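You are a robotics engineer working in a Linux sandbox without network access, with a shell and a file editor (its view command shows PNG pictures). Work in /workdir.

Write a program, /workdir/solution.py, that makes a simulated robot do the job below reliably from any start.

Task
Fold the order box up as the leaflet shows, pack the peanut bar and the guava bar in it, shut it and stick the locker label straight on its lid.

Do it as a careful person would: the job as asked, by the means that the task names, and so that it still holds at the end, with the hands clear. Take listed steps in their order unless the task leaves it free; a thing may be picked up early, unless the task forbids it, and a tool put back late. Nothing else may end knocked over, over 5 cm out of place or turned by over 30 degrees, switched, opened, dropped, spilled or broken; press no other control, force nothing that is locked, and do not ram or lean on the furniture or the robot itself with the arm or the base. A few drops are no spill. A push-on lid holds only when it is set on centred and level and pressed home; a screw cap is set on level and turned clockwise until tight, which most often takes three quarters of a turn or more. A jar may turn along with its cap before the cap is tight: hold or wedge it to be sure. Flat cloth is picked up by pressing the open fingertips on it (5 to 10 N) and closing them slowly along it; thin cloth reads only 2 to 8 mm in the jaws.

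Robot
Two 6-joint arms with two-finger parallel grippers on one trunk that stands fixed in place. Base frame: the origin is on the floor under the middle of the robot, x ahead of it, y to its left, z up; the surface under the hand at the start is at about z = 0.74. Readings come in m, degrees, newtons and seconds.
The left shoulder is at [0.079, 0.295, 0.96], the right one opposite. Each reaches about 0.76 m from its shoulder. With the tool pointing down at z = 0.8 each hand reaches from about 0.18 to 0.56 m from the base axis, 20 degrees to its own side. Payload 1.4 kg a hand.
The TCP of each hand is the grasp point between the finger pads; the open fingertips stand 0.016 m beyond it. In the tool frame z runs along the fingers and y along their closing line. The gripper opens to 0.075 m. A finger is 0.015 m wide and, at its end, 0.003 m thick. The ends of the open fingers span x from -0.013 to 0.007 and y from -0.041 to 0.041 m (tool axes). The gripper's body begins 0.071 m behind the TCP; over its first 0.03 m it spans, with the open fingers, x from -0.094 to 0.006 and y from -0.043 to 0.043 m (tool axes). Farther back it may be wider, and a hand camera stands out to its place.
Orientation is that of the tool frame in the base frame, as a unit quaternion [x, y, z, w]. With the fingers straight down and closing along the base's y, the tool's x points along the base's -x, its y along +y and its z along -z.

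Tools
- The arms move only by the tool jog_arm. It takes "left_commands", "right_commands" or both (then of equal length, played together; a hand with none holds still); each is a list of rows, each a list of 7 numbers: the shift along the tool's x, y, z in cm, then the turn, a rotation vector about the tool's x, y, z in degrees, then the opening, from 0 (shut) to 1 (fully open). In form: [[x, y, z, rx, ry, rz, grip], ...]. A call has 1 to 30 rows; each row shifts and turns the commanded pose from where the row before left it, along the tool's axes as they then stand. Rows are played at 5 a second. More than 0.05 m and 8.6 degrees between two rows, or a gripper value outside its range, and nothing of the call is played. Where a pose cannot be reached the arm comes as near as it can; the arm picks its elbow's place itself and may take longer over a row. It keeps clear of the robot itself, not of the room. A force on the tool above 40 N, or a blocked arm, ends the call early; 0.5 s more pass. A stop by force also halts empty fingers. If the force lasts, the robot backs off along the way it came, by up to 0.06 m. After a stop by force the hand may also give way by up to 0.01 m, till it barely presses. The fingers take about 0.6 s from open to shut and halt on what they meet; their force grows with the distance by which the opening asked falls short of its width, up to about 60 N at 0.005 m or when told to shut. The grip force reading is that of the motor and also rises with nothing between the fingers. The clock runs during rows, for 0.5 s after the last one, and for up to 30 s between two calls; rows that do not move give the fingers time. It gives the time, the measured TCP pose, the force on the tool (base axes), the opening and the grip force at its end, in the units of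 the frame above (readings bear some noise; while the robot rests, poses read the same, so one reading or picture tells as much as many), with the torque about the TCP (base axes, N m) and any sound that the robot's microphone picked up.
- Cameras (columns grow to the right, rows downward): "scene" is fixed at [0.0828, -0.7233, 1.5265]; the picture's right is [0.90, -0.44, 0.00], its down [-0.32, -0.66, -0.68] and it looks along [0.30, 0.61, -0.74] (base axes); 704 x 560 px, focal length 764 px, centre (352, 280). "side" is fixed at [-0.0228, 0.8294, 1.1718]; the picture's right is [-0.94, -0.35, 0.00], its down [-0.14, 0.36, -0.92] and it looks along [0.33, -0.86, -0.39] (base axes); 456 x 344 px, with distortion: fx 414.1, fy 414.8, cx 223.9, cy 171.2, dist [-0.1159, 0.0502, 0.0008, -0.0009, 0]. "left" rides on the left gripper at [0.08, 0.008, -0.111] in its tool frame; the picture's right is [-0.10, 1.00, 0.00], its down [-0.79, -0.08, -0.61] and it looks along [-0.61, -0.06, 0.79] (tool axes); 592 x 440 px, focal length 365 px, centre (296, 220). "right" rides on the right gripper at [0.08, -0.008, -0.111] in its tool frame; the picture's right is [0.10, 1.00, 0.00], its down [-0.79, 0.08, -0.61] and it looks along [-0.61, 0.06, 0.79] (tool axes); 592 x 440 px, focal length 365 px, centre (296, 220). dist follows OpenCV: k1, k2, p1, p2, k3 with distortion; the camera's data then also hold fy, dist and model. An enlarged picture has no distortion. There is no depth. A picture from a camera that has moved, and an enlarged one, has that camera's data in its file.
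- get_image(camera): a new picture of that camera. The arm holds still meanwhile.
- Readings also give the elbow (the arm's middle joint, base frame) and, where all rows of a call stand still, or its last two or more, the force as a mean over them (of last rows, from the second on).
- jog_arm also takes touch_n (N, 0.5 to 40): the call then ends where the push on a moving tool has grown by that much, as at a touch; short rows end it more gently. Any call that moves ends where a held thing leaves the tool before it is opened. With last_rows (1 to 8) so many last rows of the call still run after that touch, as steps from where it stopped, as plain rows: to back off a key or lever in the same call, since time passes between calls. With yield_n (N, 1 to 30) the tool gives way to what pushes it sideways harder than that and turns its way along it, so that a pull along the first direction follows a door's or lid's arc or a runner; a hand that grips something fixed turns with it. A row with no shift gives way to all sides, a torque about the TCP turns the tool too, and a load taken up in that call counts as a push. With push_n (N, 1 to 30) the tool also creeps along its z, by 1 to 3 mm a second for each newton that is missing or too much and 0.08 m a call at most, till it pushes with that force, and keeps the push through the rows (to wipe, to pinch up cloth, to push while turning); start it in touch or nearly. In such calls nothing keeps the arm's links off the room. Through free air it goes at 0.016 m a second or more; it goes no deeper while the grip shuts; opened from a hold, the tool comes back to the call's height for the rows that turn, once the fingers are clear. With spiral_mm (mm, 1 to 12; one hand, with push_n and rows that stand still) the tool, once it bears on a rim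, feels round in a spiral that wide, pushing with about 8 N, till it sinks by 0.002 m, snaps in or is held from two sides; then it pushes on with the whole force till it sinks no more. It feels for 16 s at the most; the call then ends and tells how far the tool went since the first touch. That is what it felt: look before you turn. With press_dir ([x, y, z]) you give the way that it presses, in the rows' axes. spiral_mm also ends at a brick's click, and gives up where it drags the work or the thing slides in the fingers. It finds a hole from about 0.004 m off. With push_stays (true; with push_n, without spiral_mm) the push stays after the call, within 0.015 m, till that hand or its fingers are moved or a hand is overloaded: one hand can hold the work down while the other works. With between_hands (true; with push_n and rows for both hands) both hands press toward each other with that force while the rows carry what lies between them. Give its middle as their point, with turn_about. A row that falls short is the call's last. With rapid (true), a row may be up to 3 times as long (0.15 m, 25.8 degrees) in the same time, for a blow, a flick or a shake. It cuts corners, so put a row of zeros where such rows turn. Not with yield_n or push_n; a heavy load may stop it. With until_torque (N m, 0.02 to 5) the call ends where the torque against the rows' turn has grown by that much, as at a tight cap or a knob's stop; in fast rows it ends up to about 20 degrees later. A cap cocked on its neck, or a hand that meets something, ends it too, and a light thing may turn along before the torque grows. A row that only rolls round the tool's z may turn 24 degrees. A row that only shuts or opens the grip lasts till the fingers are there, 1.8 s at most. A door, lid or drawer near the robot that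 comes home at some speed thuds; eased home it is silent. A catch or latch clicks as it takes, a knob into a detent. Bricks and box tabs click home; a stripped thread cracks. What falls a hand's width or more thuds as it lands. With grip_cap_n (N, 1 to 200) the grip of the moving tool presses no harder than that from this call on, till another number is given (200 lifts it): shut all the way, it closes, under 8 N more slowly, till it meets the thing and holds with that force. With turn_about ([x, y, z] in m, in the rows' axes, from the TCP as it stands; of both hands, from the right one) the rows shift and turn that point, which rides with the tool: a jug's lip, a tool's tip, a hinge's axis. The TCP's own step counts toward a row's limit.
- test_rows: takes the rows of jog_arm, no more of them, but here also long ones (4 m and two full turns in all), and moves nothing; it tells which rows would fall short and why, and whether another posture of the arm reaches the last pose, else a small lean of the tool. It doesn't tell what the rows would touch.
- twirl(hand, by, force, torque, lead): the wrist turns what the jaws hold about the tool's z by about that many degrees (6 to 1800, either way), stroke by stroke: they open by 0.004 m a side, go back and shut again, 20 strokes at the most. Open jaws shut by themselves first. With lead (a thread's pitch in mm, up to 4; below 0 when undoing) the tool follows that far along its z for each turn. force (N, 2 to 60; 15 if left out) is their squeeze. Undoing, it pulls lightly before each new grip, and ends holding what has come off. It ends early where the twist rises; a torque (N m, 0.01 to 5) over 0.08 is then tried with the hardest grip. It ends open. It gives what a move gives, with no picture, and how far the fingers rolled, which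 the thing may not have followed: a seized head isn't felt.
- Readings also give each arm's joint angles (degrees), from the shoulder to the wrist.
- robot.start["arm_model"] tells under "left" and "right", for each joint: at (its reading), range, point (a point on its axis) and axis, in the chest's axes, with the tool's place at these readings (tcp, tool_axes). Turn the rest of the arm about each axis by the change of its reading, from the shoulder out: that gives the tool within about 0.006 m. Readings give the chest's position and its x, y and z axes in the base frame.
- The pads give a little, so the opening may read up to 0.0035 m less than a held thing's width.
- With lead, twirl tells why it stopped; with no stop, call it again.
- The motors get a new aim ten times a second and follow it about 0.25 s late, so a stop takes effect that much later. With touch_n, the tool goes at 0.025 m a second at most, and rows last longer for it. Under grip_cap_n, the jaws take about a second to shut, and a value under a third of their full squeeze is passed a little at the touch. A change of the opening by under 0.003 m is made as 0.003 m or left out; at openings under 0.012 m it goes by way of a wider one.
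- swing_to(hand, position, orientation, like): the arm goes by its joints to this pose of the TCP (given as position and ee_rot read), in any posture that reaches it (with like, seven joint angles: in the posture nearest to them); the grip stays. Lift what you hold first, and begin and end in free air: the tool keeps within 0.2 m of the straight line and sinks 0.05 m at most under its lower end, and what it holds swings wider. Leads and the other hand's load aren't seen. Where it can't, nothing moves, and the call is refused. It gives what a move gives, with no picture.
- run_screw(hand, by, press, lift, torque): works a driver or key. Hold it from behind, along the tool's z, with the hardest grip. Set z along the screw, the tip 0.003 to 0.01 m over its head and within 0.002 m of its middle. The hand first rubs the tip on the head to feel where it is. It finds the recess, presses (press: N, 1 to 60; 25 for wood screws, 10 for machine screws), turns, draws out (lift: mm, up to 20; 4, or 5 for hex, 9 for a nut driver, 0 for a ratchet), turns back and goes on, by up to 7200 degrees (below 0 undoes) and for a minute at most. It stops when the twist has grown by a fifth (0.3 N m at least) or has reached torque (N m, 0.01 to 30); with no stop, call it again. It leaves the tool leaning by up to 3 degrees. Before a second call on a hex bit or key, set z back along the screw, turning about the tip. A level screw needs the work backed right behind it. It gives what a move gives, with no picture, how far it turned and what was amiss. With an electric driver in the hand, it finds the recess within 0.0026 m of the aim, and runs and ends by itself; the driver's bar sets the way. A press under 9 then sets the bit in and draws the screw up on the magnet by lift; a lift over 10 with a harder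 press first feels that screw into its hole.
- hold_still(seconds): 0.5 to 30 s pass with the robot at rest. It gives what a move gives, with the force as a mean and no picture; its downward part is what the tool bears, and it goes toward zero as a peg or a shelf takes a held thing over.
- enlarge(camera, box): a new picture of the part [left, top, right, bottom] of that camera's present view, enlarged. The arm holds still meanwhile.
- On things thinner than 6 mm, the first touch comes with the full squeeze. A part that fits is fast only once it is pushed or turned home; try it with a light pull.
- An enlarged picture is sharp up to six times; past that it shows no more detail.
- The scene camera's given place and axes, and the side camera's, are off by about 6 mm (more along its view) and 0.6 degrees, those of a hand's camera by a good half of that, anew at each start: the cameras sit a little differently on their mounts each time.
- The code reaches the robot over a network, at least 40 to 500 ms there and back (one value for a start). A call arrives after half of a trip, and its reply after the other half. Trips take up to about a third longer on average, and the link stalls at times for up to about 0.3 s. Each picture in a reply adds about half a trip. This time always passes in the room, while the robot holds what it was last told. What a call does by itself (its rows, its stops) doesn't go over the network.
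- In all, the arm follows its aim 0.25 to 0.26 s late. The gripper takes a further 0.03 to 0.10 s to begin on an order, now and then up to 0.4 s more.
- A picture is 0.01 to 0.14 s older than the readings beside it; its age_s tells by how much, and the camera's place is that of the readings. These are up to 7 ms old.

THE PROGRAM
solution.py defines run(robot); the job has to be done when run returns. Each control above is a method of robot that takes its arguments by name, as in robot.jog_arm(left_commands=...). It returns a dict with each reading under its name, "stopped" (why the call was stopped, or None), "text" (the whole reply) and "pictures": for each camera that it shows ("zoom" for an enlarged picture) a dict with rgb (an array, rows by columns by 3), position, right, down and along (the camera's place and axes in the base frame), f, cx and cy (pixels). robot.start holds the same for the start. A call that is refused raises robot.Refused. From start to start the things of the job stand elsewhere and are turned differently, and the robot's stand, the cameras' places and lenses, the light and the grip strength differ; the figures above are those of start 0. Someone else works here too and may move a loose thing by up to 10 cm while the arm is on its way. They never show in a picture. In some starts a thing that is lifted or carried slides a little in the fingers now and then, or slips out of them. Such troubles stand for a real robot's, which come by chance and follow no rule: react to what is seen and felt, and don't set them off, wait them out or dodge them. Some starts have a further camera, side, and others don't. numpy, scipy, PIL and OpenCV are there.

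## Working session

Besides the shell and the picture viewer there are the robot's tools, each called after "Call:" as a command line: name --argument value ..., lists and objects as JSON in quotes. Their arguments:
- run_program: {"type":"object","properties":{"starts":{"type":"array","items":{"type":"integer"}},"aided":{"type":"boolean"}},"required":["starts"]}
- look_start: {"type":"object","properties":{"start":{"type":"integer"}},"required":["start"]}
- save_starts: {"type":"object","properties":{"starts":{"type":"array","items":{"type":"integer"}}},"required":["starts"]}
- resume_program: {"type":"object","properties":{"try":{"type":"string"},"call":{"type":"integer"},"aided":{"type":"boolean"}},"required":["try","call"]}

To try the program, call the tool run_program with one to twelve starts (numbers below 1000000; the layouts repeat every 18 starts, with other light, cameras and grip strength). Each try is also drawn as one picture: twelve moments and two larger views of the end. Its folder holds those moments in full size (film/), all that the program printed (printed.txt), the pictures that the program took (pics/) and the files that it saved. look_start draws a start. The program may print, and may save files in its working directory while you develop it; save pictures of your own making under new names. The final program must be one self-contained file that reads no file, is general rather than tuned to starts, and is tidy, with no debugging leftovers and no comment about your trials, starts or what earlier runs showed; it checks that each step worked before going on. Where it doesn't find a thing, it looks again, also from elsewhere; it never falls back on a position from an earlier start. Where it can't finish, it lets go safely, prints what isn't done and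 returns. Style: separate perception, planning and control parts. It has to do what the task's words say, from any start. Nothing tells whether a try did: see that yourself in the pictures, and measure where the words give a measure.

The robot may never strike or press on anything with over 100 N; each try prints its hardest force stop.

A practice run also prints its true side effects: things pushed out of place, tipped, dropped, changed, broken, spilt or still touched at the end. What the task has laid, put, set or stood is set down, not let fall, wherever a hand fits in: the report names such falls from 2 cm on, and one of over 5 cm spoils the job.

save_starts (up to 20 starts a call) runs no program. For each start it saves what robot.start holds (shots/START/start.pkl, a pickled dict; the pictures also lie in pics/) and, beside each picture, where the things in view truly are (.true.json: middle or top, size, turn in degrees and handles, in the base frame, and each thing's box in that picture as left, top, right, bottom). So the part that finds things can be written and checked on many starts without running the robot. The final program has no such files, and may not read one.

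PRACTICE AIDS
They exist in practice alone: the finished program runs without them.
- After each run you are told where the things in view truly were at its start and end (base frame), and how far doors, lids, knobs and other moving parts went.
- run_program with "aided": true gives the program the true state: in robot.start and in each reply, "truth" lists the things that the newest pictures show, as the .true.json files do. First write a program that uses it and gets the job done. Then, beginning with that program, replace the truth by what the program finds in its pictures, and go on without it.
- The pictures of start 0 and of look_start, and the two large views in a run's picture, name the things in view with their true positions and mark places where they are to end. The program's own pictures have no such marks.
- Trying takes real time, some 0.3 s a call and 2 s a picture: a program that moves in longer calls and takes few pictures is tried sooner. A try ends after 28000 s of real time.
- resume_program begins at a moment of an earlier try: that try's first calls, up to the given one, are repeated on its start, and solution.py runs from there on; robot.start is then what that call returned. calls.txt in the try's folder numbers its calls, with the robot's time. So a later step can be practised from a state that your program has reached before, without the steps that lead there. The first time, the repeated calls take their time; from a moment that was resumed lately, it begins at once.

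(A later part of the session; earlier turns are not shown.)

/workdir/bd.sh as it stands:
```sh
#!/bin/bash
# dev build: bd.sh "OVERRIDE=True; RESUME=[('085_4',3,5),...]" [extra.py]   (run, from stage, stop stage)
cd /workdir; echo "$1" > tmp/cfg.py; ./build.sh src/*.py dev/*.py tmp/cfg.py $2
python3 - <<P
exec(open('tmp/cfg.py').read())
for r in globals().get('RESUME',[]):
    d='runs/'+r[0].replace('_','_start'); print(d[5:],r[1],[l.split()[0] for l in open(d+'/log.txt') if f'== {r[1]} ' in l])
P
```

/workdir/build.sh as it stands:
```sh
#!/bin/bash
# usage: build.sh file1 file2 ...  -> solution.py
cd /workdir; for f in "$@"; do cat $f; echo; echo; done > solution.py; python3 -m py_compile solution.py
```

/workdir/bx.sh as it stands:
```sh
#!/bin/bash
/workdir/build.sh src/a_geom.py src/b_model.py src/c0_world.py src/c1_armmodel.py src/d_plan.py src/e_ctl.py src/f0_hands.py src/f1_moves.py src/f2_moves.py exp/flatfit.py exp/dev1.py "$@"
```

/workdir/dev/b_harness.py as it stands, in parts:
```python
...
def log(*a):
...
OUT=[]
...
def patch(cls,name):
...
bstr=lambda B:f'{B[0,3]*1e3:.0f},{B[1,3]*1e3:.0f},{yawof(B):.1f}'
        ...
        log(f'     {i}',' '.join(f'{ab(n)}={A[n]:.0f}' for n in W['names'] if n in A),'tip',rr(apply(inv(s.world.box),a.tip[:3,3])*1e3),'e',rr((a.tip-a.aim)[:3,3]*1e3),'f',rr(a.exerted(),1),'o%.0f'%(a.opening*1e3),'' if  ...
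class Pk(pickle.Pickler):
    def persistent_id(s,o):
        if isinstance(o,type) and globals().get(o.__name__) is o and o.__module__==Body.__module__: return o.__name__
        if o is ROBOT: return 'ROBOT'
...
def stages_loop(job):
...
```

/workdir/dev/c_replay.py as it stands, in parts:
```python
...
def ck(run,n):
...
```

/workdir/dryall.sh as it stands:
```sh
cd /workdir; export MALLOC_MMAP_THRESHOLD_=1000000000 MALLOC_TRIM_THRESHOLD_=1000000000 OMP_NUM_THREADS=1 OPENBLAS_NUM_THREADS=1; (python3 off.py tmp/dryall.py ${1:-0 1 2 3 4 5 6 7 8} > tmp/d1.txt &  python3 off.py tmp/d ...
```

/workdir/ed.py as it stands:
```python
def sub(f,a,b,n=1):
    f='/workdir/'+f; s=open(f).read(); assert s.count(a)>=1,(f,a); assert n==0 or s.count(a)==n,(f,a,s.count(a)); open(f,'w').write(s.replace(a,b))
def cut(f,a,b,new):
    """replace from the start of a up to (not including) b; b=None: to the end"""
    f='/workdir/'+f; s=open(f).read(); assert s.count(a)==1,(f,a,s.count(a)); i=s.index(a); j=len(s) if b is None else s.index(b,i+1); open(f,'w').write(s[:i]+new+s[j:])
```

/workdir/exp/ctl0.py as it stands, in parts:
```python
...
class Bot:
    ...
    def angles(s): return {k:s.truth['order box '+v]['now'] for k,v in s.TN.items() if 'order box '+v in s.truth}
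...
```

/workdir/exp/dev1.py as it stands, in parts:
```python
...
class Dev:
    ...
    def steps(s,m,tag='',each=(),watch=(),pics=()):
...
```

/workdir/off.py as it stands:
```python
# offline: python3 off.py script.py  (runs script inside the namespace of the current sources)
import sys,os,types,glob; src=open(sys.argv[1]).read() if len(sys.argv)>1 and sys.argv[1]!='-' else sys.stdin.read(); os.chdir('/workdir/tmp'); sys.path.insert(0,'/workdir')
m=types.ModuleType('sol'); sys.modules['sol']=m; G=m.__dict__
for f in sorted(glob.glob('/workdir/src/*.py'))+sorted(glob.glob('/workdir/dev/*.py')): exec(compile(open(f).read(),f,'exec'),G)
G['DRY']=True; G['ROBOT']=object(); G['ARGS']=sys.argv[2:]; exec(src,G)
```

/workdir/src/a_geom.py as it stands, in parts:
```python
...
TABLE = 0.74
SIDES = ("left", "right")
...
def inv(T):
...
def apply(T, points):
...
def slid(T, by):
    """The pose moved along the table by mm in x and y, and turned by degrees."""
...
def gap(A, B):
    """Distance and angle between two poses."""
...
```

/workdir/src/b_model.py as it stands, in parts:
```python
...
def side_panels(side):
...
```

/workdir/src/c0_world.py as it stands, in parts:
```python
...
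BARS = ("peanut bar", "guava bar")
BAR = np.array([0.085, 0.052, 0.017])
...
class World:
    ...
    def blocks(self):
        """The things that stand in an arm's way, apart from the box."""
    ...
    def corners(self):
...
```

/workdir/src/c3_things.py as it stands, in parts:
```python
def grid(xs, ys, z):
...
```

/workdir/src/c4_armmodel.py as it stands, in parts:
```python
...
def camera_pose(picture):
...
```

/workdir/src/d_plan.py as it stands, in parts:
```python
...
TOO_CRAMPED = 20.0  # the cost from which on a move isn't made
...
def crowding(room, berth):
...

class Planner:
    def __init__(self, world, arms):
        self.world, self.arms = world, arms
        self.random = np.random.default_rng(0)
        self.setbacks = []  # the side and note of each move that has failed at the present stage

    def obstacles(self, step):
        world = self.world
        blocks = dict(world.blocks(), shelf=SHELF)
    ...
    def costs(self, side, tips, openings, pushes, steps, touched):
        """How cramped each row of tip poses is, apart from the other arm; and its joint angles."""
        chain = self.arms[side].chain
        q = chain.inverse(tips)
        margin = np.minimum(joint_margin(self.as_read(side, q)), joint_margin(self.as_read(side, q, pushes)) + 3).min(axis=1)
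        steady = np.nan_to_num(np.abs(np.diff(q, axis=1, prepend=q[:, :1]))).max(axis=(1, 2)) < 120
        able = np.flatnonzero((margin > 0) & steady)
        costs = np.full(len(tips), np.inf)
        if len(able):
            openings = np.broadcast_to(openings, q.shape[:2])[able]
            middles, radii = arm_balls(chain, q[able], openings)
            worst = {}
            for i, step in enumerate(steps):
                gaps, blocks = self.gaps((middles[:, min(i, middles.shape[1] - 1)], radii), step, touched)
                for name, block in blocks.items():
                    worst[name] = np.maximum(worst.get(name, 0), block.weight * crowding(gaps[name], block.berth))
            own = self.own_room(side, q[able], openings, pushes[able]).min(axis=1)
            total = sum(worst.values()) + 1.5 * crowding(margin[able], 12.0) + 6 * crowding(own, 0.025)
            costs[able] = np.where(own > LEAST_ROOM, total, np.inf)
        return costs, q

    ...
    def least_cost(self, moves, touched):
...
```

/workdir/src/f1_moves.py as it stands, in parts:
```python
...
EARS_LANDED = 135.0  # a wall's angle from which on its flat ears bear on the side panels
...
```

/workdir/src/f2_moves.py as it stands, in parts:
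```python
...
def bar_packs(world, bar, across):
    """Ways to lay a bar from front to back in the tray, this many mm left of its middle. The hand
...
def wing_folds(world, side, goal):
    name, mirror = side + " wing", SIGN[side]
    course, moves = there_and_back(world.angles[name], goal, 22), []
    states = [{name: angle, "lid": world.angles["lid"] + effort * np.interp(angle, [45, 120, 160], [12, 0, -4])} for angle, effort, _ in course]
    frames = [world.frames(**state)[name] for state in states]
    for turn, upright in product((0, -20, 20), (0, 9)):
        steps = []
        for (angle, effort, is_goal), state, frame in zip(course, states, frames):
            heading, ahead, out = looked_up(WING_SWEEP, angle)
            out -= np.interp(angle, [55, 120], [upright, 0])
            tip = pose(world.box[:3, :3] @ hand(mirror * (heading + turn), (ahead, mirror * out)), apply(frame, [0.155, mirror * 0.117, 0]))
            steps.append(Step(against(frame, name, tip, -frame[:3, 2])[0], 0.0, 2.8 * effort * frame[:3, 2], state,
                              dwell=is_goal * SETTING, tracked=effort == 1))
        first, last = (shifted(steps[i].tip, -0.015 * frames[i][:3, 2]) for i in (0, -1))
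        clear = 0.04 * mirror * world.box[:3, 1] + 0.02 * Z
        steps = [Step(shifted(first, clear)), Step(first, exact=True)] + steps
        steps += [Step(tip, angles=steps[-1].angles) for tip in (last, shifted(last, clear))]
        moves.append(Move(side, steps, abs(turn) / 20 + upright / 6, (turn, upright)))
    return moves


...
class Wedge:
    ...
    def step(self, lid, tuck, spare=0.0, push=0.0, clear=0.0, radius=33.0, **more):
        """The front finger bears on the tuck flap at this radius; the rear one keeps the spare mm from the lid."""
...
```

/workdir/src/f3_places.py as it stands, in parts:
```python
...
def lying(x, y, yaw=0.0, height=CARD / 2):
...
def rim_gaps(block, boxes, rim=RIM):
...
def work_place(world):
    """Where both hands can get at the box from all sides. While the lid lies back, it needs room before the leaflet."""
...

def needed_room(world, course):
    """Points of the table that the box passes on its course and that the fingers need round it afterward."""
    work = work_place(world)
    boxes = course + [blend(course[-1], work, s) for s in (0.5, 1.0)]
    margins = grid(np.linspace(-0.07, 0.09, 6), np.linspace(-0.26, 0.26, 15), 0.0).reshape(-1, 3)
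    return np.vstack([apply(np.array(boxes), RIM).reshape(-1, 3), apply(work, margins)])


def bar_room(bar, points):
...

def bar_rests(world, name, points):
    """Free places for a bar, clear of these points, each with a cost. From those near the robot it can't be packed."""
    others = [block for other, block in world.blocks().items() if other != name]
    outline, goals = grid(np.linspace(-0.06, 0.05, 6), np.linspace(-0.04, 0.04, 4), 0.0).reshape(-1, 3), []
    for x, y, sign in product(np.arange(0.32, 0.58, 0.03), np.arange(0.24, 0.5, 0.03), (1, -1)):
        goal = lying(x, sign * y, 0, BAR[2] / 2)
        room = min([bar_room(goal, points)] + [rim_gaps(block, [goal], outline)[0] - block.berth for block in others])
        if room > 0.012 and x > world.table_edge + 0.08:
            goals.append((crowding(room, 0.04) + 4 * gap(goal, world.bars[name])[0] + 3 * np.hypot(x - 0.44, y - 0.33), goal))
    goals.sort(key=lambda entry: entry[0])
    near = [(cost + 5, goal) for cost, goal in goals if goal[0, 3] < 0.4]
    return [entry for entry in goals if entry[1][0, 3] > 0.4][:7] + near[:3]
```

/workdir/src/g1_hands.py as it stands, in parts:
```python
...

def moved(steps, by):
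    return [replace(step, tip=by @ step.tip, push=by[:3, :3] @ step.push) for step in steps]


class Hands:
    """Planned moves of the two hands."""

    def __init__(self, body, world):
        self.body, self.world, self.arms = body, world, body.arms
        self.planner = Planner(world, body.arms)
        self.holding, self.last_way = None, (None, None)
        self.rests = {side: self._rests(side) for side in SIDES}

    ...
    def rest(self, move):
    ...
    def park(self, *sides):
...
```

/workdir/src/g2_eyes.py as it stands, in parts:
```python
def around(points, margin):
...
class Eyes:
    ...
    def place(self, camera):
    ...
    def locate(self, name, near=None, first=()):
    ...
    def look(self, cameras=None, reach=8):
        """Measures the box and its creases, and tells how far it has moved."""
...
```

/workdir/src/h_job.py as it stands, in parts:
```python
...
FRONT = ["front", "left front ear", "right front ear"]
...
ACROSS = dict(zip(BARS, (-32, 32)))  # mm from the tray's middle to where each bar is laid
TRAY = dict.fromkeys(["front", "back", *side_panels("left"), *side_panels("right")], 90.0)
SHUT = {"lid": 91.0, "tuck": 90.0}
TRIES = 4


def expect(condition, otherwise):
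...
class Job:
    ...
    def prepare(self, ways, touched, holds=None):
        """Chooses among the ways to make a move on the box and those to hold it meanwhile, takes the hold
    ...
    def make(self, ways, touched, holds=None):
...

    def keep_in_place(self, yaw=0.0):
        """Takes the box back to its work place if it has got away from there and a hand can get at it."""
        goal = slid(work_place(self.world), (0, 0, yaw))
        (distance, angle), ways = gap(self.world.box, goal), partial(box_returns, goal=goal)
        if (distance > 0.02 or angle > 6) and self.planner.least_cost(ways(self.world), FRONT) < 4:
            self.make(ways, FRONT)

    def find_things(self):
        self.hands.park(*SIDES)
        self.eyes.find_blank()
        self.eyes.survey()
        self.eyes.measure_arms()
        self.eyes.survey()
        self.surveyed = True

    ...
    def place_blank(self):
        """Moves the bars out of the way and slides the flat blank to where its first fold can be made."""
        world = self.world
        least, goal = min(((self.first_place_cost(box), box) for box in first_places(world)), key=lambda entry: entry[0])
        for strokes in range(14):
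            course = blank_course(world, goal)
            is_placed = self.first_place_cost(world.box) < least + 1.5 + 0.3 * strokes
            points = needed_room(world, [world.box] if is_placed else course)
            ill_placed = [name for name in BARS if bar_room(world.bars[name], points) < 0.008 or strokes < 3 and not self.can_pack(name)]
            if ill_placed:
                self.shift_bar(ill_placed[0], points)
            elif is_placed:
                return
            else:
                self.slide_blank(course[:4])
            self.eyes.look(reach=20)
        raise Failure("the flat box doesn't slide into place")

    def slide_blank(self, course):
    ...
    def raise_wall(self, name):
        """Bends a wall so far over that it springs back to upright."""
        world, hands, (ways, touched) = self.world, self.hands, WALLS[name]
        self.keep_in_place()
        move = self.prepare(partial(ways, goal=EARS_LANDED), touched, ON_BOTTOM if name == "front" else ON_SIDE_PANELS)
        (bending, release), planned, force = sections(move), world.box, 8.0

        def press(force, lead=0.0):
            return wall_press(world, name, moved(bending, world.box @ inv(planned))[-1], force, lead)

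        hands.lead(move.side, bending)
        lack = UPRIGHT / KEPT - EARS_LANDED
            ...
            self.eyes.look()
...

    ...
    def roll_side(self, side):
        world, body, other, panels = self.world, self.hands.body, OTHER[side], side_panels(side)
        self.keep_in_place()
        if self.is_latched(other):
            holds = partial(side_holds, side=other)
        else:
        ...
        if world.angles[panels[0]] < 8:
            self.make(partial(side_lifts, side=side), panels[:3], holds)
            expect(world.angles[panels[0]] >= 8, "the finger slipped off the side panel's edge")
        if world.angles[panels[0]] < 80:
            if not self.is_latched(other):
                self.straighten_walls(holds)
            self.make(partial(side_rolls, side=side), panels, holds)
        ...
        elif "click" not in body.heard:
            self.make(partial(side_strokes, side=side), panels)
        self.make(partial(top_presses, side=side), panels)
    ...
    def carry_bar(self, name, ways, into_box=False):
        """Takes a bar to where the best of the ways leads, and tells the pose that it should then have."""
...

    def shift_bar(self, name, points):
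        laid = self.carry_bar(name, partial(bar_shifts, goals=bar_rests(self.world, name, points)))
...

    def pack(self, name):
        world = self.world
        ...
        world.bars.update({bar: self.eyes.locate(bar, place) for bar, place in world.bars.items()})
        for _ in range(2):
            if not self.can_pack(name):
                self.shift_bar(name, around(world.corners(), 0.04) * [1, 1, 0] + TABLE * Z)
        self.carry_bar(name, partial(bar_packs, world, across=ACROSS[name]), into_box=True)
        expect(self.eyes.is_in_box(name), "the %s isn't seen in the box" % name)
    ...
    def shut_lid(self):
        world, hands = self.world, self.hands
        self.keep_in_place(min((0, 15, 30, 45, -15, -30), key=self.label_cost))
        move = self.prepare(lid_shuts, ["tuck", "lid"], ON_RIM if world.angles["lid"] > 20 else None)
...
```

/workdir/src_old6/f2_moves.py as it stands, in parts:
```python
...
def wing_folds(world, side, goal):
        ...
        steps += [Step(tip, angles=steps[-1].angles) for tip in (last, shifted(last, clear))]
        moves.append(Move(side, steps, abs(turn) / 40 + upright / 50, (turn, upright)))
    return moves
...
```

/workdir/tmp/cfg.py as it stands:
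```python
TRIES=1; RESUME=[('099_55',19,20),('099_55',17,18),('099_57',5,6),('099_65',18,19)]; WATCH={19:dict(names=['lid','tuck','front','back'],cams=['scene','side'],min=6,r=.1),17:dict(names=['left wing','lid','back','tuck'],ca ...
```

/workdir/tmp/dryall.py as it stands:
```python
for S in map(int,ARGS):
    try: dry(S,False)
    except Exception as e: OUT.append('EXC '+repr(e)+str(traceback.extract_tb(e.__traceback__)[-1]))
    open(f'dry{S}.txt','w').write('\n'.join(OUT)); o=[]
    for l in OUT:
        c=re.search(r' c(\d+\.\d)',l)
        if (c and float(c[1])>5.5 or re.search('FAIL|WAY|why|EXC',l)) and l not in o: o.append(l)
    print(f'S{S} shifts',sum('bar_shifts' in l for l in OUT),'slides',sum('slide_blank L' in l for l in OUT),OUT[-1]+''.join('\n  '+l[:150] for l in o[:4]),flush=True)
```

```bash
cd /workdir; python3 off.py <<'E'
ims=[]
for S in range(18):
    st=pickle.load(open(f'/workdir/shots/{S}/start.pkl','rb')); p=st['pictures']['scene']; P=camera_pose(p)
    g=grid(np.arange(1.0,0.1,-.004),np.arange(.9,-.7,-.004),TABLE).reshape(-1,3); s=apply(inv(P),g); uv=(np.array([p['cx'],p['cy']])+p['f']*s[:,:2]/s[:,2:]).reshape(225,400,2).astype(np.float32)
    im=cv2.remap(p['rgb'][...,::-1].copy(),uv[...,0],uv[...,1],cv2.INTER_LINEAR)
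    for y in (.5,.6): cv2.line(im,(int((.9-y)/.004),0),(int((.9-y)/.004),225),(0,0,255),1)
    ims.append(cv2.resize(im,(320,180)))
cv2.imwrite('m.png',np.vstack([np.hstack(ims[i:i+3]) for i in range(0,18,3)]))
E
grep -n -A16 "^def find_table_edge" src/c3_things.py
```

```text
124:def find_table_edge(view):
125-    """The x of the table's front edge, or that of the robot's shelf if the view shows no edge before it."""
126-    eye, xs = view.place[:3, 3], np.arange(0.13, 0.37, 0.002)
127-    colours = view.sample(view.project(grid(xs, np.arange(-0.4, 0.45, 0.005), TABLE)))
128-    bare = ((np.abs(tints(colours)[0]) < 0.15) & (colours[..., 1] > 0.5))[5:] & (colours[:-5, :, 1] > 0.01)
129-    sharp = np.abs(np.log(colours[5:] / colours[:-5])).max(axis=2) > 0.12
130-    hidden = SHELF_FRONT + max(0.0, SHELF_FRONT - eye[0]) * (SHELF_TOP - TABLE) / (eye[2] - SHELF_TOP)
131-    edges = xs[2:-3][((bare & sharp).sum(axis=1) > 12 + 0.65 * bare.sum(axis=1)) & (xs[2:-3] > hidden + 0.02)]
132-    return edges.max(initial=SHELF_FRONT) - 0.004
133-
134-
135-def find_leaflet(views):
136-    """How well the leaflet's two rows of five brown drawings are seen, and the pose of the middle of its foot."""
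137-    columns = (0.083 * np.arange(-2, 3)[:, None] + [-0.022, 0, 0.022]).ravel()
138-    drawn, blank = (grid(-np.array(heights), columns, 0.0).reshape(-1, 3) @ rot(Y, 90 + LEAFLET_LEAN).T
139-                    for heights in ((0.062, 0.084, 0.2, 0.218), (0.018, 0.135, 0.16, 0.29)))
140-
```

View /workdir/tmp/m.png

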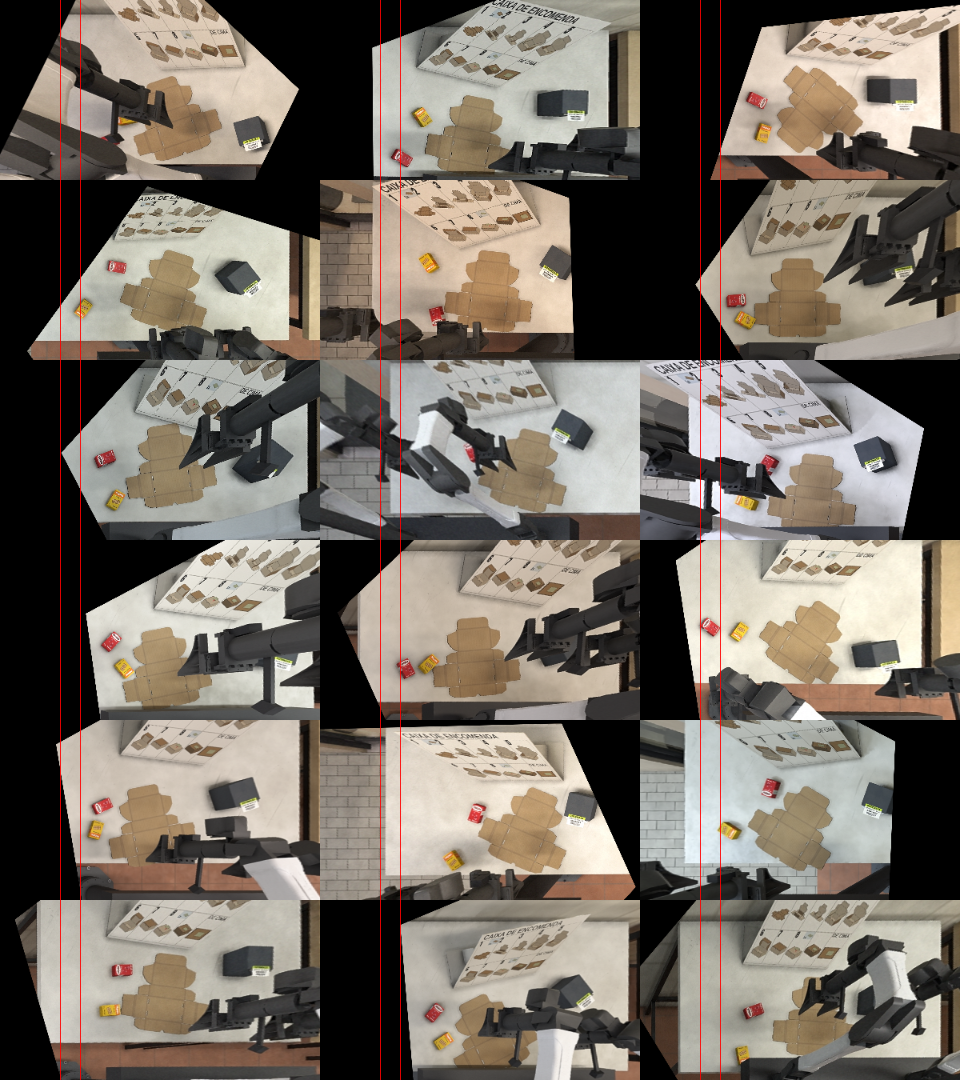

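```bash
cd /workdir; python3 - <<'E'
from ed import *
cut('src/f3_places.py','def bar_rests',None,'''def bar_rests(world, name, points):
    """Free places for a bar on its own side of the box, clear of these points; each comes with its cost, the cheapest first."""
    bar, others = world.bars[name], [block for other, block in world.blocks().items() if other != name]
    outline, goals = grid(np.linspace(-0.06, 0.05, 6), np.linspace(-0.04, 0.04, 4), 0.0).reshape(-1, 3), []
    farthest = max(0.52, *(abs(place[1, 3]) for place in world.bars.values()))
    for x, y in product(np.arange(max(0.32, world.table_edge + 0.07), 0.63, 0.03), np.arange(0.24, farthest, 0.025)):
        goal = lying(x, np.sign(bar[1, 3]) * y, 0, BAR[2] / 2)
        room = min([bar_room(goal, points)] + [rim_gaps(block, [goal], outline)[0] - block.berth for block in others])
        if room > 0.012:
            goals.append((crowding(room, 0.04) + 4 * gap(goal, bar)[0] + 3 * np.hypot(x - 0.44, y - 0.33), goal))
    return sorted(goals, key=lambda entry: entry[0])
''')
cut('src/h_job.py','''            ill_placed = [''','''            self.eyes.look(reach=20)''','''            in_the_way = [name for name in BARS if bar_room(world.bars[name], points) < 0.008]
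            awkward = [name for name in BARS if strokes < 3 and not self.can_pack(name, world.bars[name])]
            if not (self.shift_bar(in_the_way + awkward, points) or self.shift_bar(in_the_way, points, anywhere=True)):
                if is_placed:
                    return
                self.slide_blank(course[:4])
''')
cut('src/h_job.py','''    def shift_bar''','''    def pack(''','''    def shift_bar(self, names, points, anywhere=False):
        """Lays one of these bars clear of the points, where it can be packed from or else anywhere. Tells whether one could be."""
        for name in names:
            rests = (rest for rest in bar_rests(self.world, name, points) if anywhere or self.can_pack(name, rest[1]))
            ways = partial(bar_shifts, goals=list(islice(rests, 8)))
            if self.planner.least_cost(ways(self.world.bars[name]), [name]) < TOO_CRAMPED:
                laid = self.carry_bar(name, ways)
                self.hands.park(*SIDES)
                self.world.bars[name] = self.eyes.locate(name, laid)
                return True
        return False

    def can_pack(self, name, bar):
        """Whether a hand can take a bar from this pose into the tray at its work place, when its turn comes."""
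        world = copy(self.world)
        world.angles, world.bars = TRAY, {later: world.bars[later] for later in BARS[BARS.index(name) + 1:]}
        world.box = work_place(world)
        return Planner(world, self.hands.arms).least_cost(bar_packs(world, bar, ACROSS[name]), ()) < 5

''')
sub('src/h_job.py','''        for _ in range(2):
            if not self.can_pack(name):
                self.shift_bar(name, around(world.corners(), 0.04) * [1, 1, 0] + TABLE * Z)
''','''        footprint = around(world.corners(), 0.04) * [1, 1, 0] + TABLE * Z
        for _ in range(2):
            if not self.can_pack(name, world.bars[name]) and not self.shift_bar([name], footprint):
                self.shift_bar(reversed(world.bars), footprint, anywhere=True)
''')
E
grep -n "import" src/a_geom.py; sed -i 's/^from itertools import \(.*\)product/from itertools import \1islice, product/' src/a_geom.py; grep -n "itertools" src/a_geom.py; grep -n -A6 "^def ck" dev/*.py
python3 off.py <<'E'
for r in ('099_66','099_55','099_70','099_58','099_60'):
    JOB=ck(r,1); OUT.clear(); expect=lambda c,o:None; STOP=2; t=time.time()
    if 'JOB' not in globals() or JOB is None: pass
    print(r,{n:bstr(b) for n,b in JOB.world.bars.items()})
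    try: stages_loop(JOB)
    except Failure as e: print('EXC',e)
    print('\n'.join(l[:140] for l in OUT),'%.0fs'%(time.time()-t))
E
```

```text
1:import re
2:from copy import copy
3:from dataclasses import dataclass, field, replace
4:from functools import partial
5:from itertools import chain as in_turn, product
7:import cv2
8:import numpy as np
9:from scipy.ndimage import map_coordinates
10:from scipy.optimize import least_squares
11:from scipy.spatial.transform import Rotation
5:from itertools import chain as in_turn, islice, product
dev/c_replay.py:29:def ck(run,n):
dev/c_replay.py-30-    global JOB,V
dev/c_replay.py-31-    JOB,V=Uk(open('/workdir/runs/%s/ck_%d.pkl'%(run.replace('_','_start'),n),'rb')).load(); return JOB
dev/c_replay.py-32-def conv(W,A,stage=9): return W if isinstance(W,dict) else {n:(A[n]-20,A[n]+10) if stage<4 and n in EARS else (-10,165) for n in W}
099_66 {'peanut bar': '460,430,-17.5', 'guava bar': '579,397,-64.4'}
== 1 breaking the creases
 # slide_blank L ((35, 185), 0, (0, 0)) c0.6 
 #  beside R ((0, -185), 0, (0, 0)) c0.5 
 # slide_blank L ((-35, 185), 0, (0, 0)) c0.5 
 #  beside R ((0, -185), 0, (0, 0)) c0.6 
 # first_folds L (-30, 1) c2.6 ARM:14@25 | hold R (100, -40, 1.5) c0.4 
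   WAY right 4.3 rest 24s
099_55 {'peanut bar': '449,401,36.1', 'guava bar': '246,498,59.5'}
== 1 breaking the creases
 # bar_shifts L ((0, 0), 0.4399999999999999, 0.41500000000000015) c0.5 
 # bar_shifts L ((15, 0), 0.37999999999999995, 0.5150000000000002) c1.5 
 # slide_blank L ((35, 185), 0, (0, 0)) c0.6 
 #  beside R ((35, -185), -40, (0, 0)) c0.7 
 # first_folds R (-70, -1) c3.1  margin5 | hold L (100, -40, 1.5) c0.4  26s
099_70 {'peanut bar': '284,293,-55.8', 'guava bar': '424,340,-40.0'}
== 1 breaking the creases
 # bar_shifts L ((0, 0), 0.37999999999999995, 0.4650000000000002) c1.4 
 # bar_shifts L ((0, 0), 0.4399999999999999, 0.3400000000000001) c0.3 
 # slide_blank L ((85, 115), -40, (0, 0)) c1.0 
 #  beside R ((0, -185), 0, (0, 0)) c0.5 
 # slide_blank L ((-35, 185), 0, (0, 0)) c0.5 
 #  beside R ((35, -185), 40, (0, 0)) c0.7 
 # first_folds L (70, 1) c2.6  | hold R (100, 40, 1.5) c0.2  22s
099_58 {'peanut bar': '584,357,33.8', 'guava bar': '322,311,15.9'}
== 1 breaking the creases
 # bar_shifts L ((0, 0), 0.37999999999999995, 0.3650000000000001) c0.5 
 # slide_blank L ((-35, 185), 0, (0, 0)) c0.5 
 #  beside R ((35, -185), 0, (0, 0)) c0.6 
 # first_folds L (50, 1) c2.4 ARM:17@25 | hold R (100, 40, 1.5) c0.4  34s
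099_60 {'peanut bar': '288,338,-31.4', 'guava bar': '487,386,-70.1'}
== 1 breaking the creases
 # bar_shifts L ((0, 0), 0.37999999999999995, 0.4900000000000002) c1.4 
 # slide_blank L ((35, 185), 0, (0, 0)) c0.6 
 #  beside R ((35, -185), 0, (0, 0)) c0.6 
 # first_folds L (-30, 1) c2.6  | hold R (100, -75, 1.5) c0.4  40s
```

```bash
cd /workdir; python3 off.py <<'E'
expect=lambda c,o:None
def go(r,n,ang,stop=None):
    global JOB,STOP
    JOB=ck(r,n); OUT.clear(); STOP=n+1; JOB.world.angles.update(ang)
    for a in JOB.hands.arms.values(): a.vigour=1
    try: stages_loop(JOB)
    except Failure as e: print('EXC',e)
    print(r,ang,'\n'.join(l[:150] for l in OUT[1:]))
S=lambda s,*a:dict(zip(side_panels(s),a),front=88,back=88)
go('099_60',12,S('left',52,58,60)); go('099_60',12,S('left',35,40,60)); go('099_70',12,S('left',90,70,109)); go('099_58',13,S('right',52,58,60)); go('099_65',13,S('right',52,58,60)); go('099_58',13,S('right',90,70,109))
for r in ('099_55','099_57','099_58'):
    for a in (dict(lid=53,tuck=64),dict(lid=38,tuck=78),{}): go(r,19,a)
for r in ('099_55','099_57','099_65'):
    go(r,17,{}); go(r,18,{})
E
```

```text
099_60 {'left outer': 52, 'left top': 58, 'left inner': 60, 'front': 88, 'back': 88}  # side_rolls L (-1, 24, -10, 45) c2.0 tuck:2@11 | hold R (25, -93.0, 1.5, 90) c0.5 
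 # top_presses L 10 c0.5 
099_60 {'left outer': 35, 'left top': 40, 'left inner': 60, 'front': 88, 'back': 88}  # side_rolls L (-1, 24, -10, 45) c5.0 tuck:2@12 li:-2@16 margin6 | hold R (25, -93.0, 1.5, 90) c0.5 
 # top_presses L 10 c0.5 
099_70 {'left outer': 90, 'left top': 70, 'left inner': 109, 'front': 88, 'back': 88}  # side_strokes L (-1, 24, -10) c0.6 
 # top_presses L 10 c0.5 
099_58 {'right outer': 52, 'right top': 58, 'right inner': 60, 'front': 88, 'back': 88}  # side_rolls R (1, 24, -10, 45) c3.2 ARM:12@7 | hold L (-5, 25) c0.0 
 # top_presses R 10 c0.5 
099_65 {'right outer': 52, 'right top': 58, 'right inner': 60, 'front': 88, 'back': 88}  # side_rolls R (1, 24, -10, 45) c3.2 ARM:18@7 | hold L (-5, 25) c0.0 
 # top_presses R 10 c0.5 
099_58 {'right outer': 90, 'right top': 70, 'right inner': 109, 'front': 88, 'back': 88}  # side_strokes R (1, 24, -10) c2.1 OWN:11@5
 # top_presses R 10 c0.5 
099_55 {'lid': 53, 'tuck': 64}  # lid_shuts R 25 c1.2 front:4@7 | hold L (-18, 89, 59.6, 0) c0.3 
099_55 {'lid': 38, 'tuck': 78}  # lid_shuts R 25 c1.1 front:4@7 | hold L (-18, 89, 59.6, 0) c0.3 
099_55 {}  # lid_shuts L 25 c0.7 front:4@9
099_57 {'lid': 53, 'tuck': 64}  # lid_shuts R 25 c1.0 front:5@7 | hold L (-18, 89, 59.6, 0) c0.3 
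099_57 {'lid': 38, 'tuck': 78}  # lid_shuts R 25 c0.9 front:5@7 | hold L (-18, 89, 59.6, 0) c0.3 
099_57 {}  # box_returns L (1, 0, -38) c0.0 
 # lid_shuts L 25 c0.4 front:5@9
099_58 {'lid': 53, 'tuck': 64}  # lid_shuts R 25 c1.2 front:4@7 | hold L (-18, 89, 59.6, 0) c0.3 
099_58 {'lid': 38, 'tuck': 78}  # lid_shuts R 25 c1.0 front:4@7 | hold L (-18, 89, 59.6, 0) c0.3 
099_58 {}  # lid_shuts L 25 c0.6 front:4@9
EXC no arm reaches there
099_55 {}   why -2 left (0, 9) step 0 8,53,-28,82,-49,92 own 0 111
  why -3 left (-20, 9) step 15 15,28,21,52,-63,118 own 0 114
  FAIL no arm reaches there ['fold_wing', 'make', 'prepare', 'best_with_hold', 'ranked']
  why -2 left (0, 9) step 0 8,53,-28,82,-49,92 own 0 111
  why -3 left (-20, 9) step 15 15,28,21,52,-63,118 own 0 114
  FAIL no arm reaches there ['fold_wing', 'make', 'prepare', 'best_with_hold', 'ranked']
  why -2 left (0, 9) step 0 8,53,-28,82,-49,92 own 0 111
  why -3 left (-20, 9) step 15 15,28,21,52,-63,118 own 0 114
  FAIL no arm reaches there ['fold_wing', 'make', 'prepare', 'best_with_hold', 'ranked']
  why -2 left (0, 9) step 0 8,53,-28,82,-49,92 own 0 111
  why -3 left (-20, 9) step 15 15,28,21,52,-63,118 own 0 114
  FAIL no arm reaches there ['fold_wing', 'make', 'prepare', 'best_with_hold', 'ranked']
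099_55 {}  # wing_folds R (20, 0) c3.8  | hold L 38 c0.0 tuck:2@0
099_57 {}  # wing_folds L (0, 0) c1.3  | hold R 38 c0.0 
099_57 {}  # wing_folds R (20, 0) c4.3  | hold L 38 c0.0 tuck:-3@0
099_65 {}  # wing_folds L (0, 0) c1.7  | hold R 38 c0.0 
099_65 {}  # wing_folds R (0, 9) c5.8 feeder:8@15 | hold L 38 c0.0 tuck:2@0
```

```bash
cd /workdir; time ./dryall.sh
```

```text
S0 shifts 2 slides 0 t=1010 calls 363
S1 shifts 2 slides 2 t=1027 calls 366
   # back_wall_folds L (-60, 15) c7.3 leaflet:4@2 lw:5@2 | hold R (10, -185, 1.5, 0) c0.3 
S2 shifts 2 slides 4 t=1027 calls 371
S3 shifts 0 slides 0 t=973 calls 343
   # back_wall_folds R (60, 15) c5.8 feeder:11@0 rw:5@2 | hold L (10, 185, 1.5, 0) c0.3 
S4 shifts 1 slides 1 t=972 calls 348
S5 shifts 1 slides 0 t=971 calls 343
S6 shifts 1 slides 0 t=992 calls 350
S7 shifts 2 slides 1 t=1025 calls 363
S8 shifts 1 slides 1 t=991 calls 355
S9 shifts 1 slides 1 t=1007 calls 356
S10 shifts 2 slides 0 t=1023 calls 362
S11 shifts 0 slides 1 t=985 calls 347
   # back_wall_folds R (-30, 30) c6.8 rw:0@3 | hold L (10, 185, 1.5, 0) c0.3 
S12 shifts 0 slides 1 t=685 calls 231
   # ear_folds R (-15, 0) c8.6 feeder:-9@3 | hold L (10, 190, 1.5, 0) c0.0 
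    why 15 left (-36, 0) step 0 24,63,-42,69,-36,89 own 13 38
    why 15 left (-30, 0) step 0 21,62,-43,69,-30,86 own 13 46
    FAIL no arm reaches there ['pack', 'carry_bar', 'reach_for', 'best', 'ranked']
S13 shifts 2 slides 2 t=1018 calls 366
S14 shifts 0 slides 2 t=976 calls 344
S15 shifts 2 slides 0 t=1013 calls 359
   # back_wall_folds L (-60, 15) c5.7 gb:3@1 lw:5@2 | hold R (10, -185, 1.5, 0) c0.3 
S16 shifts 2 slides 2 t=1058 calls 381
S17 shifts 2 slides 1 t=1031 calls 370
real	6m1.907s
user	11m41.739s
sys	0m0.759s
```

```bash
cd /workdir; grep -n -A4 "^def slid\b\|^def slid(\|^def apart\|^def gap" src/a_geom.py; python3 - <<'E'
from ed import *
sub('src/f2_moves.py','product((0, -20, 20), (0, 9))','product((0, -20, 20), (0, 9, 18))')
sub('src/f2_moves.py','upright / 6','upright / 5')
sub('src/d_plan.py','''        steady = np.nan_to_num(np.abs(np.diff(q, axis=1, prepend=q[:, :1]))).max(axis=(1, 2)) < 120
''','''        leaps = np.nan_to_num(np.abs(np.diff(q, axis=1)))[:, [not step.check for step in steps[:q.shape[1] - 1]]]
        steady = leaps.max(axis=(1, 2), initial=0) < 120
''')
sub('src/f3_places.py','''def needed_room''','''def box_places(world):
    """Poses round the work place in which the box stands clear of all else."""
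    work, rim = work_place(world), apply(inv(world.box), world.corners())
    boxes = [slid(work, way) for way in product((-0.02, 0, 0.02), (-0.03, 0, 0.03), (-12, 0, 12)) if any(way)]
    room = np.min([rim_gaps(block, boxes, rim) for block in world.blocks().values()], axis=0)
    return [work] + [box for box, free in zip(boxes, room) if free > 0.015 and box[0, 3] > world.table_edge + 0.075]


def cost_at(planner, box, moves, touched):
    """How hard the best of these moves would be with the box in another pose, and how far that is from its work place."""
    world, by = copy(planner.world), box @ inv(planner.world.box)
    world.box, (distance, angle) = box, gap(box, work_place(world))
    moves = [replace(move, steps=moved(move.steps, by)) for move in moves]
    return Planner(world, planner.arms).least_cost(moves, touched) + (distance / 0.04) ** 2 + (angle / 15) ** 2


def needed_room''')
cut('src/h_job.py','''    def keep_in_place''','''    def find_things''','''    def take_box_to(self, goal):
        """Takes the box to the goal, unless it is about there or no hand can get at it."""
        (distance, angle), ways = gap(self.world.box, goal), partial(box_returns, goal=goal)
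        if (distance > 0.01 or angle > 4) and self.planner.least_cost(ways(self.world), FRONT) < 4:
            self.make(ways, FRONT)

    def set_box_for(self, ways, touched):
        """Takes the box to where a move is made with more ease, if there is such a place."""
        cost = partial(cost_at, self.planner, moves=ways(self.world), touched=touched)
        present = cost(self.world.box)
        if present > WORTH_MOVING:
            goal = min(box_places(self.world), key=cost)
            if cost(goal) < present - WORTH_MOVING:
                self.take_box_to(goal)

    def work(self, ways, touched, holds=None):
        self.set_box_for(ways, touched)
        self.make(ways, touched, holds)

''')
sub('src/h_job.py','''TRIES = 4
''','''TRIES = 4
WORTH_MOVING = 1.3  # the saving in a move's cost for which the box is set elsewhere first
''')
sub('src/h_job.py','''        self.keep_in_place()
        move = self.prepare(partial(ways, goal=EARS_LANDED), touched,''','''        ways = partial(ways, goal=EARS_LANDED)
        self.set_box_for(ways, touched)
        move = self.prepare(ways, touched,''')
sub('src/h_job.py','''        self.keep_in_place()
        self.make(''','''        self.work(''',3)
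sub('src/h_job.py','''side_panels(side)
        self.keep_in_place()
''','''side_panels(side)
''')
sub('src/h_job.py','self.make(partial(side_lifts','self.work(partial(side_lifts')
sub('src/h_job.py','self.make(partial(side_strokes','self.work(partial(side_strokes')
sub('src/h_job.py','''        if world.angles[panels[0]] < 80:
''','''        if world.angles[panels[0]] < 80:
            self.set_box_for(partial(side_rolls, side=side), panels)
''')
sub('src/h_job.py','''        world = self.world
        self.keep_in_place()
''','''        world = self.world
        self.take_box_to(work_place(world))
''')
sub('src/h_job.py','self.keep_in_place(min((0, 15, 30, 45, -15, -30), key=self.label_cost))','self.take_box_to(slid(work_place(world), (0, 0, min((0, 15, 30, 45, -15, -30), key=self.label_cost))))')
cut('src/g1_hands.py','def moved(','class Hands','')
sub('src/d_plan.py','class Planner:','''def moved(steps, by):
    return [replace(step, tip=by @ step.tip, push=by[:3, :3] @ step.push) for step in steps]


class Planner:''')
sub('dev/b_harness.py','''class Pk(''','''@patch(Job,'take_box_to')
def _(old,s,g):
    if gap(g,s.world.box)[0]>.01 or gap(g,s.world.box)[1]>4: log('   BOXTO',bstr(g))
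    return old(s,g)
class Pk(''')
sub('tmp/dryall.py',"'slides',","'boxto',sum('BOXTO' in l for l in OUT),'slides',")
E
grep -n keep_in_place src/*.py
```

```text
78:def slid(T, by):
79-    """The pose moved along the table by mm in x and y, and turned by degrees."""
80-    return pose(rot(Z, by[2]) @ T[:3, :3], T[:3, 3] + [by[0] * MM, by[1] * MM, 0])
81-
82-
--
92:def gap(A, B):
93-    """Distance and angle between two poses."""
94-    cosine = (np.trace(A[:3, :3].T @ B[:3, :3]) - 1) / 2
95-    return np.linalg.norm(A[:3, 3] - B[:3, 3]), np.degrees(np.arccos(np.clip(cosine, -1, 1)))
96-
--
98:def apart(A, B, size=0.08):
99-    """About how far the points of a thing of this size are apart in two poses."""
100-    distance, angle = gap(A, B)
101-    return np.hypot(distance, size * np.radians(angle))
102-
```

```bash
cd /workdir; python3 - <<'E'
from ed import *
sub('src/f3_places.py','product((-0.02, 0, 0.02), (-0.03, 0, 0.03), (-12, 0, 12))','product((-20, 0, 20), (-30, 0, 30), (-12, 0, 12))')
sub('tmp/dryall.py','>5.5','>4.5')
E
time ./dryall.sh; grep -h "==\|BOXTO" tmp/dry12.txt tmp/dry1.txt tmp/dry4.txt| grep -B1 BOXTO | grep -v "^--" | tr '\n' ' '
```

```text
S0 shifts 2 boxto 3 slides 0 t=1038 calls 377
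S1 shifts 2 boxto 2 slides 2 t=1045 calls 375
S2 shifts 2 boxto 2 slides 4 t=1065 calls 388
S3 shifts 0 boxto 3 slides 0 t=996 calls 356
S4 shifts 1 boxto 1 slides 1 t=994 calls 359
S5 shifts 1 boxto 1 slides 0 t=994 calls 354
S6 shifts 1 boxto 2 slides 0 t=1016 calls 365
S7 shifts 2 boxto 2 slides 1 t=1040 calls 376
S8 shifts 1 boxto 1 slides 1 t=996 calls 356
   # back_wall_folds R (90, 0) c5.3 leaflet:9@2 | hold L (10, 185, 1.5, 0) c0.3 
S9 shifts 1 boxto 2 slides 1 t=1014 calls 362
S10 shifts 2 boxto 5 slides 0 t=1098 calls 395
S11 shifts 0 boxto 5 slides 1 t=1046 calls 379
S12 shifts 0 boxto 4 slides 1 t=1016 calls 370
S13 shifts 2 boxto 2 slides 2 t=1036 calls 379
S14 shifts 0 boxto 2 slides 2 t=994 calls 357
S15 shifts 1 boxto 2 slides 0 t=1011 calls 362
S16 shifts 2 boxto 2 slides 2 t=1063 calls 382
S17 shifts 2 boxto 6 slides 1 t=1109 calls 406
== 3 back wall    BOXTO 372,40,12.0 == 5 left front ear    BOXTO 380,40,0.0 == 6 right back ear    BOXTO 380,70,0.0 == 14 packing the peanut bar    BOXTO 380,40,0.0 == 3 back wall    BOXTO 332,105,12.0 == 4 left back ear    BOXTO 388,105,0.0 == 14 packing the peanut bar    BOXTO 384,35,0.0 
real	7m0.152s
user	13m47.759s
sys	0m0.727s
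```

```bash
cd /workdir; cat > tr.sh <<'E'
./bd.sh "TRIES=3; TRACE={4:'lbe back',5:'lfe front',12:'lo lt li',13:'ro rt ri',16:'tuck lid',17:'lw lid',18:'rw lid',19:'lid tuck'}; $1"
E
chmod +x tr.sh; ./tr.sh
```

```text
(no output)
```

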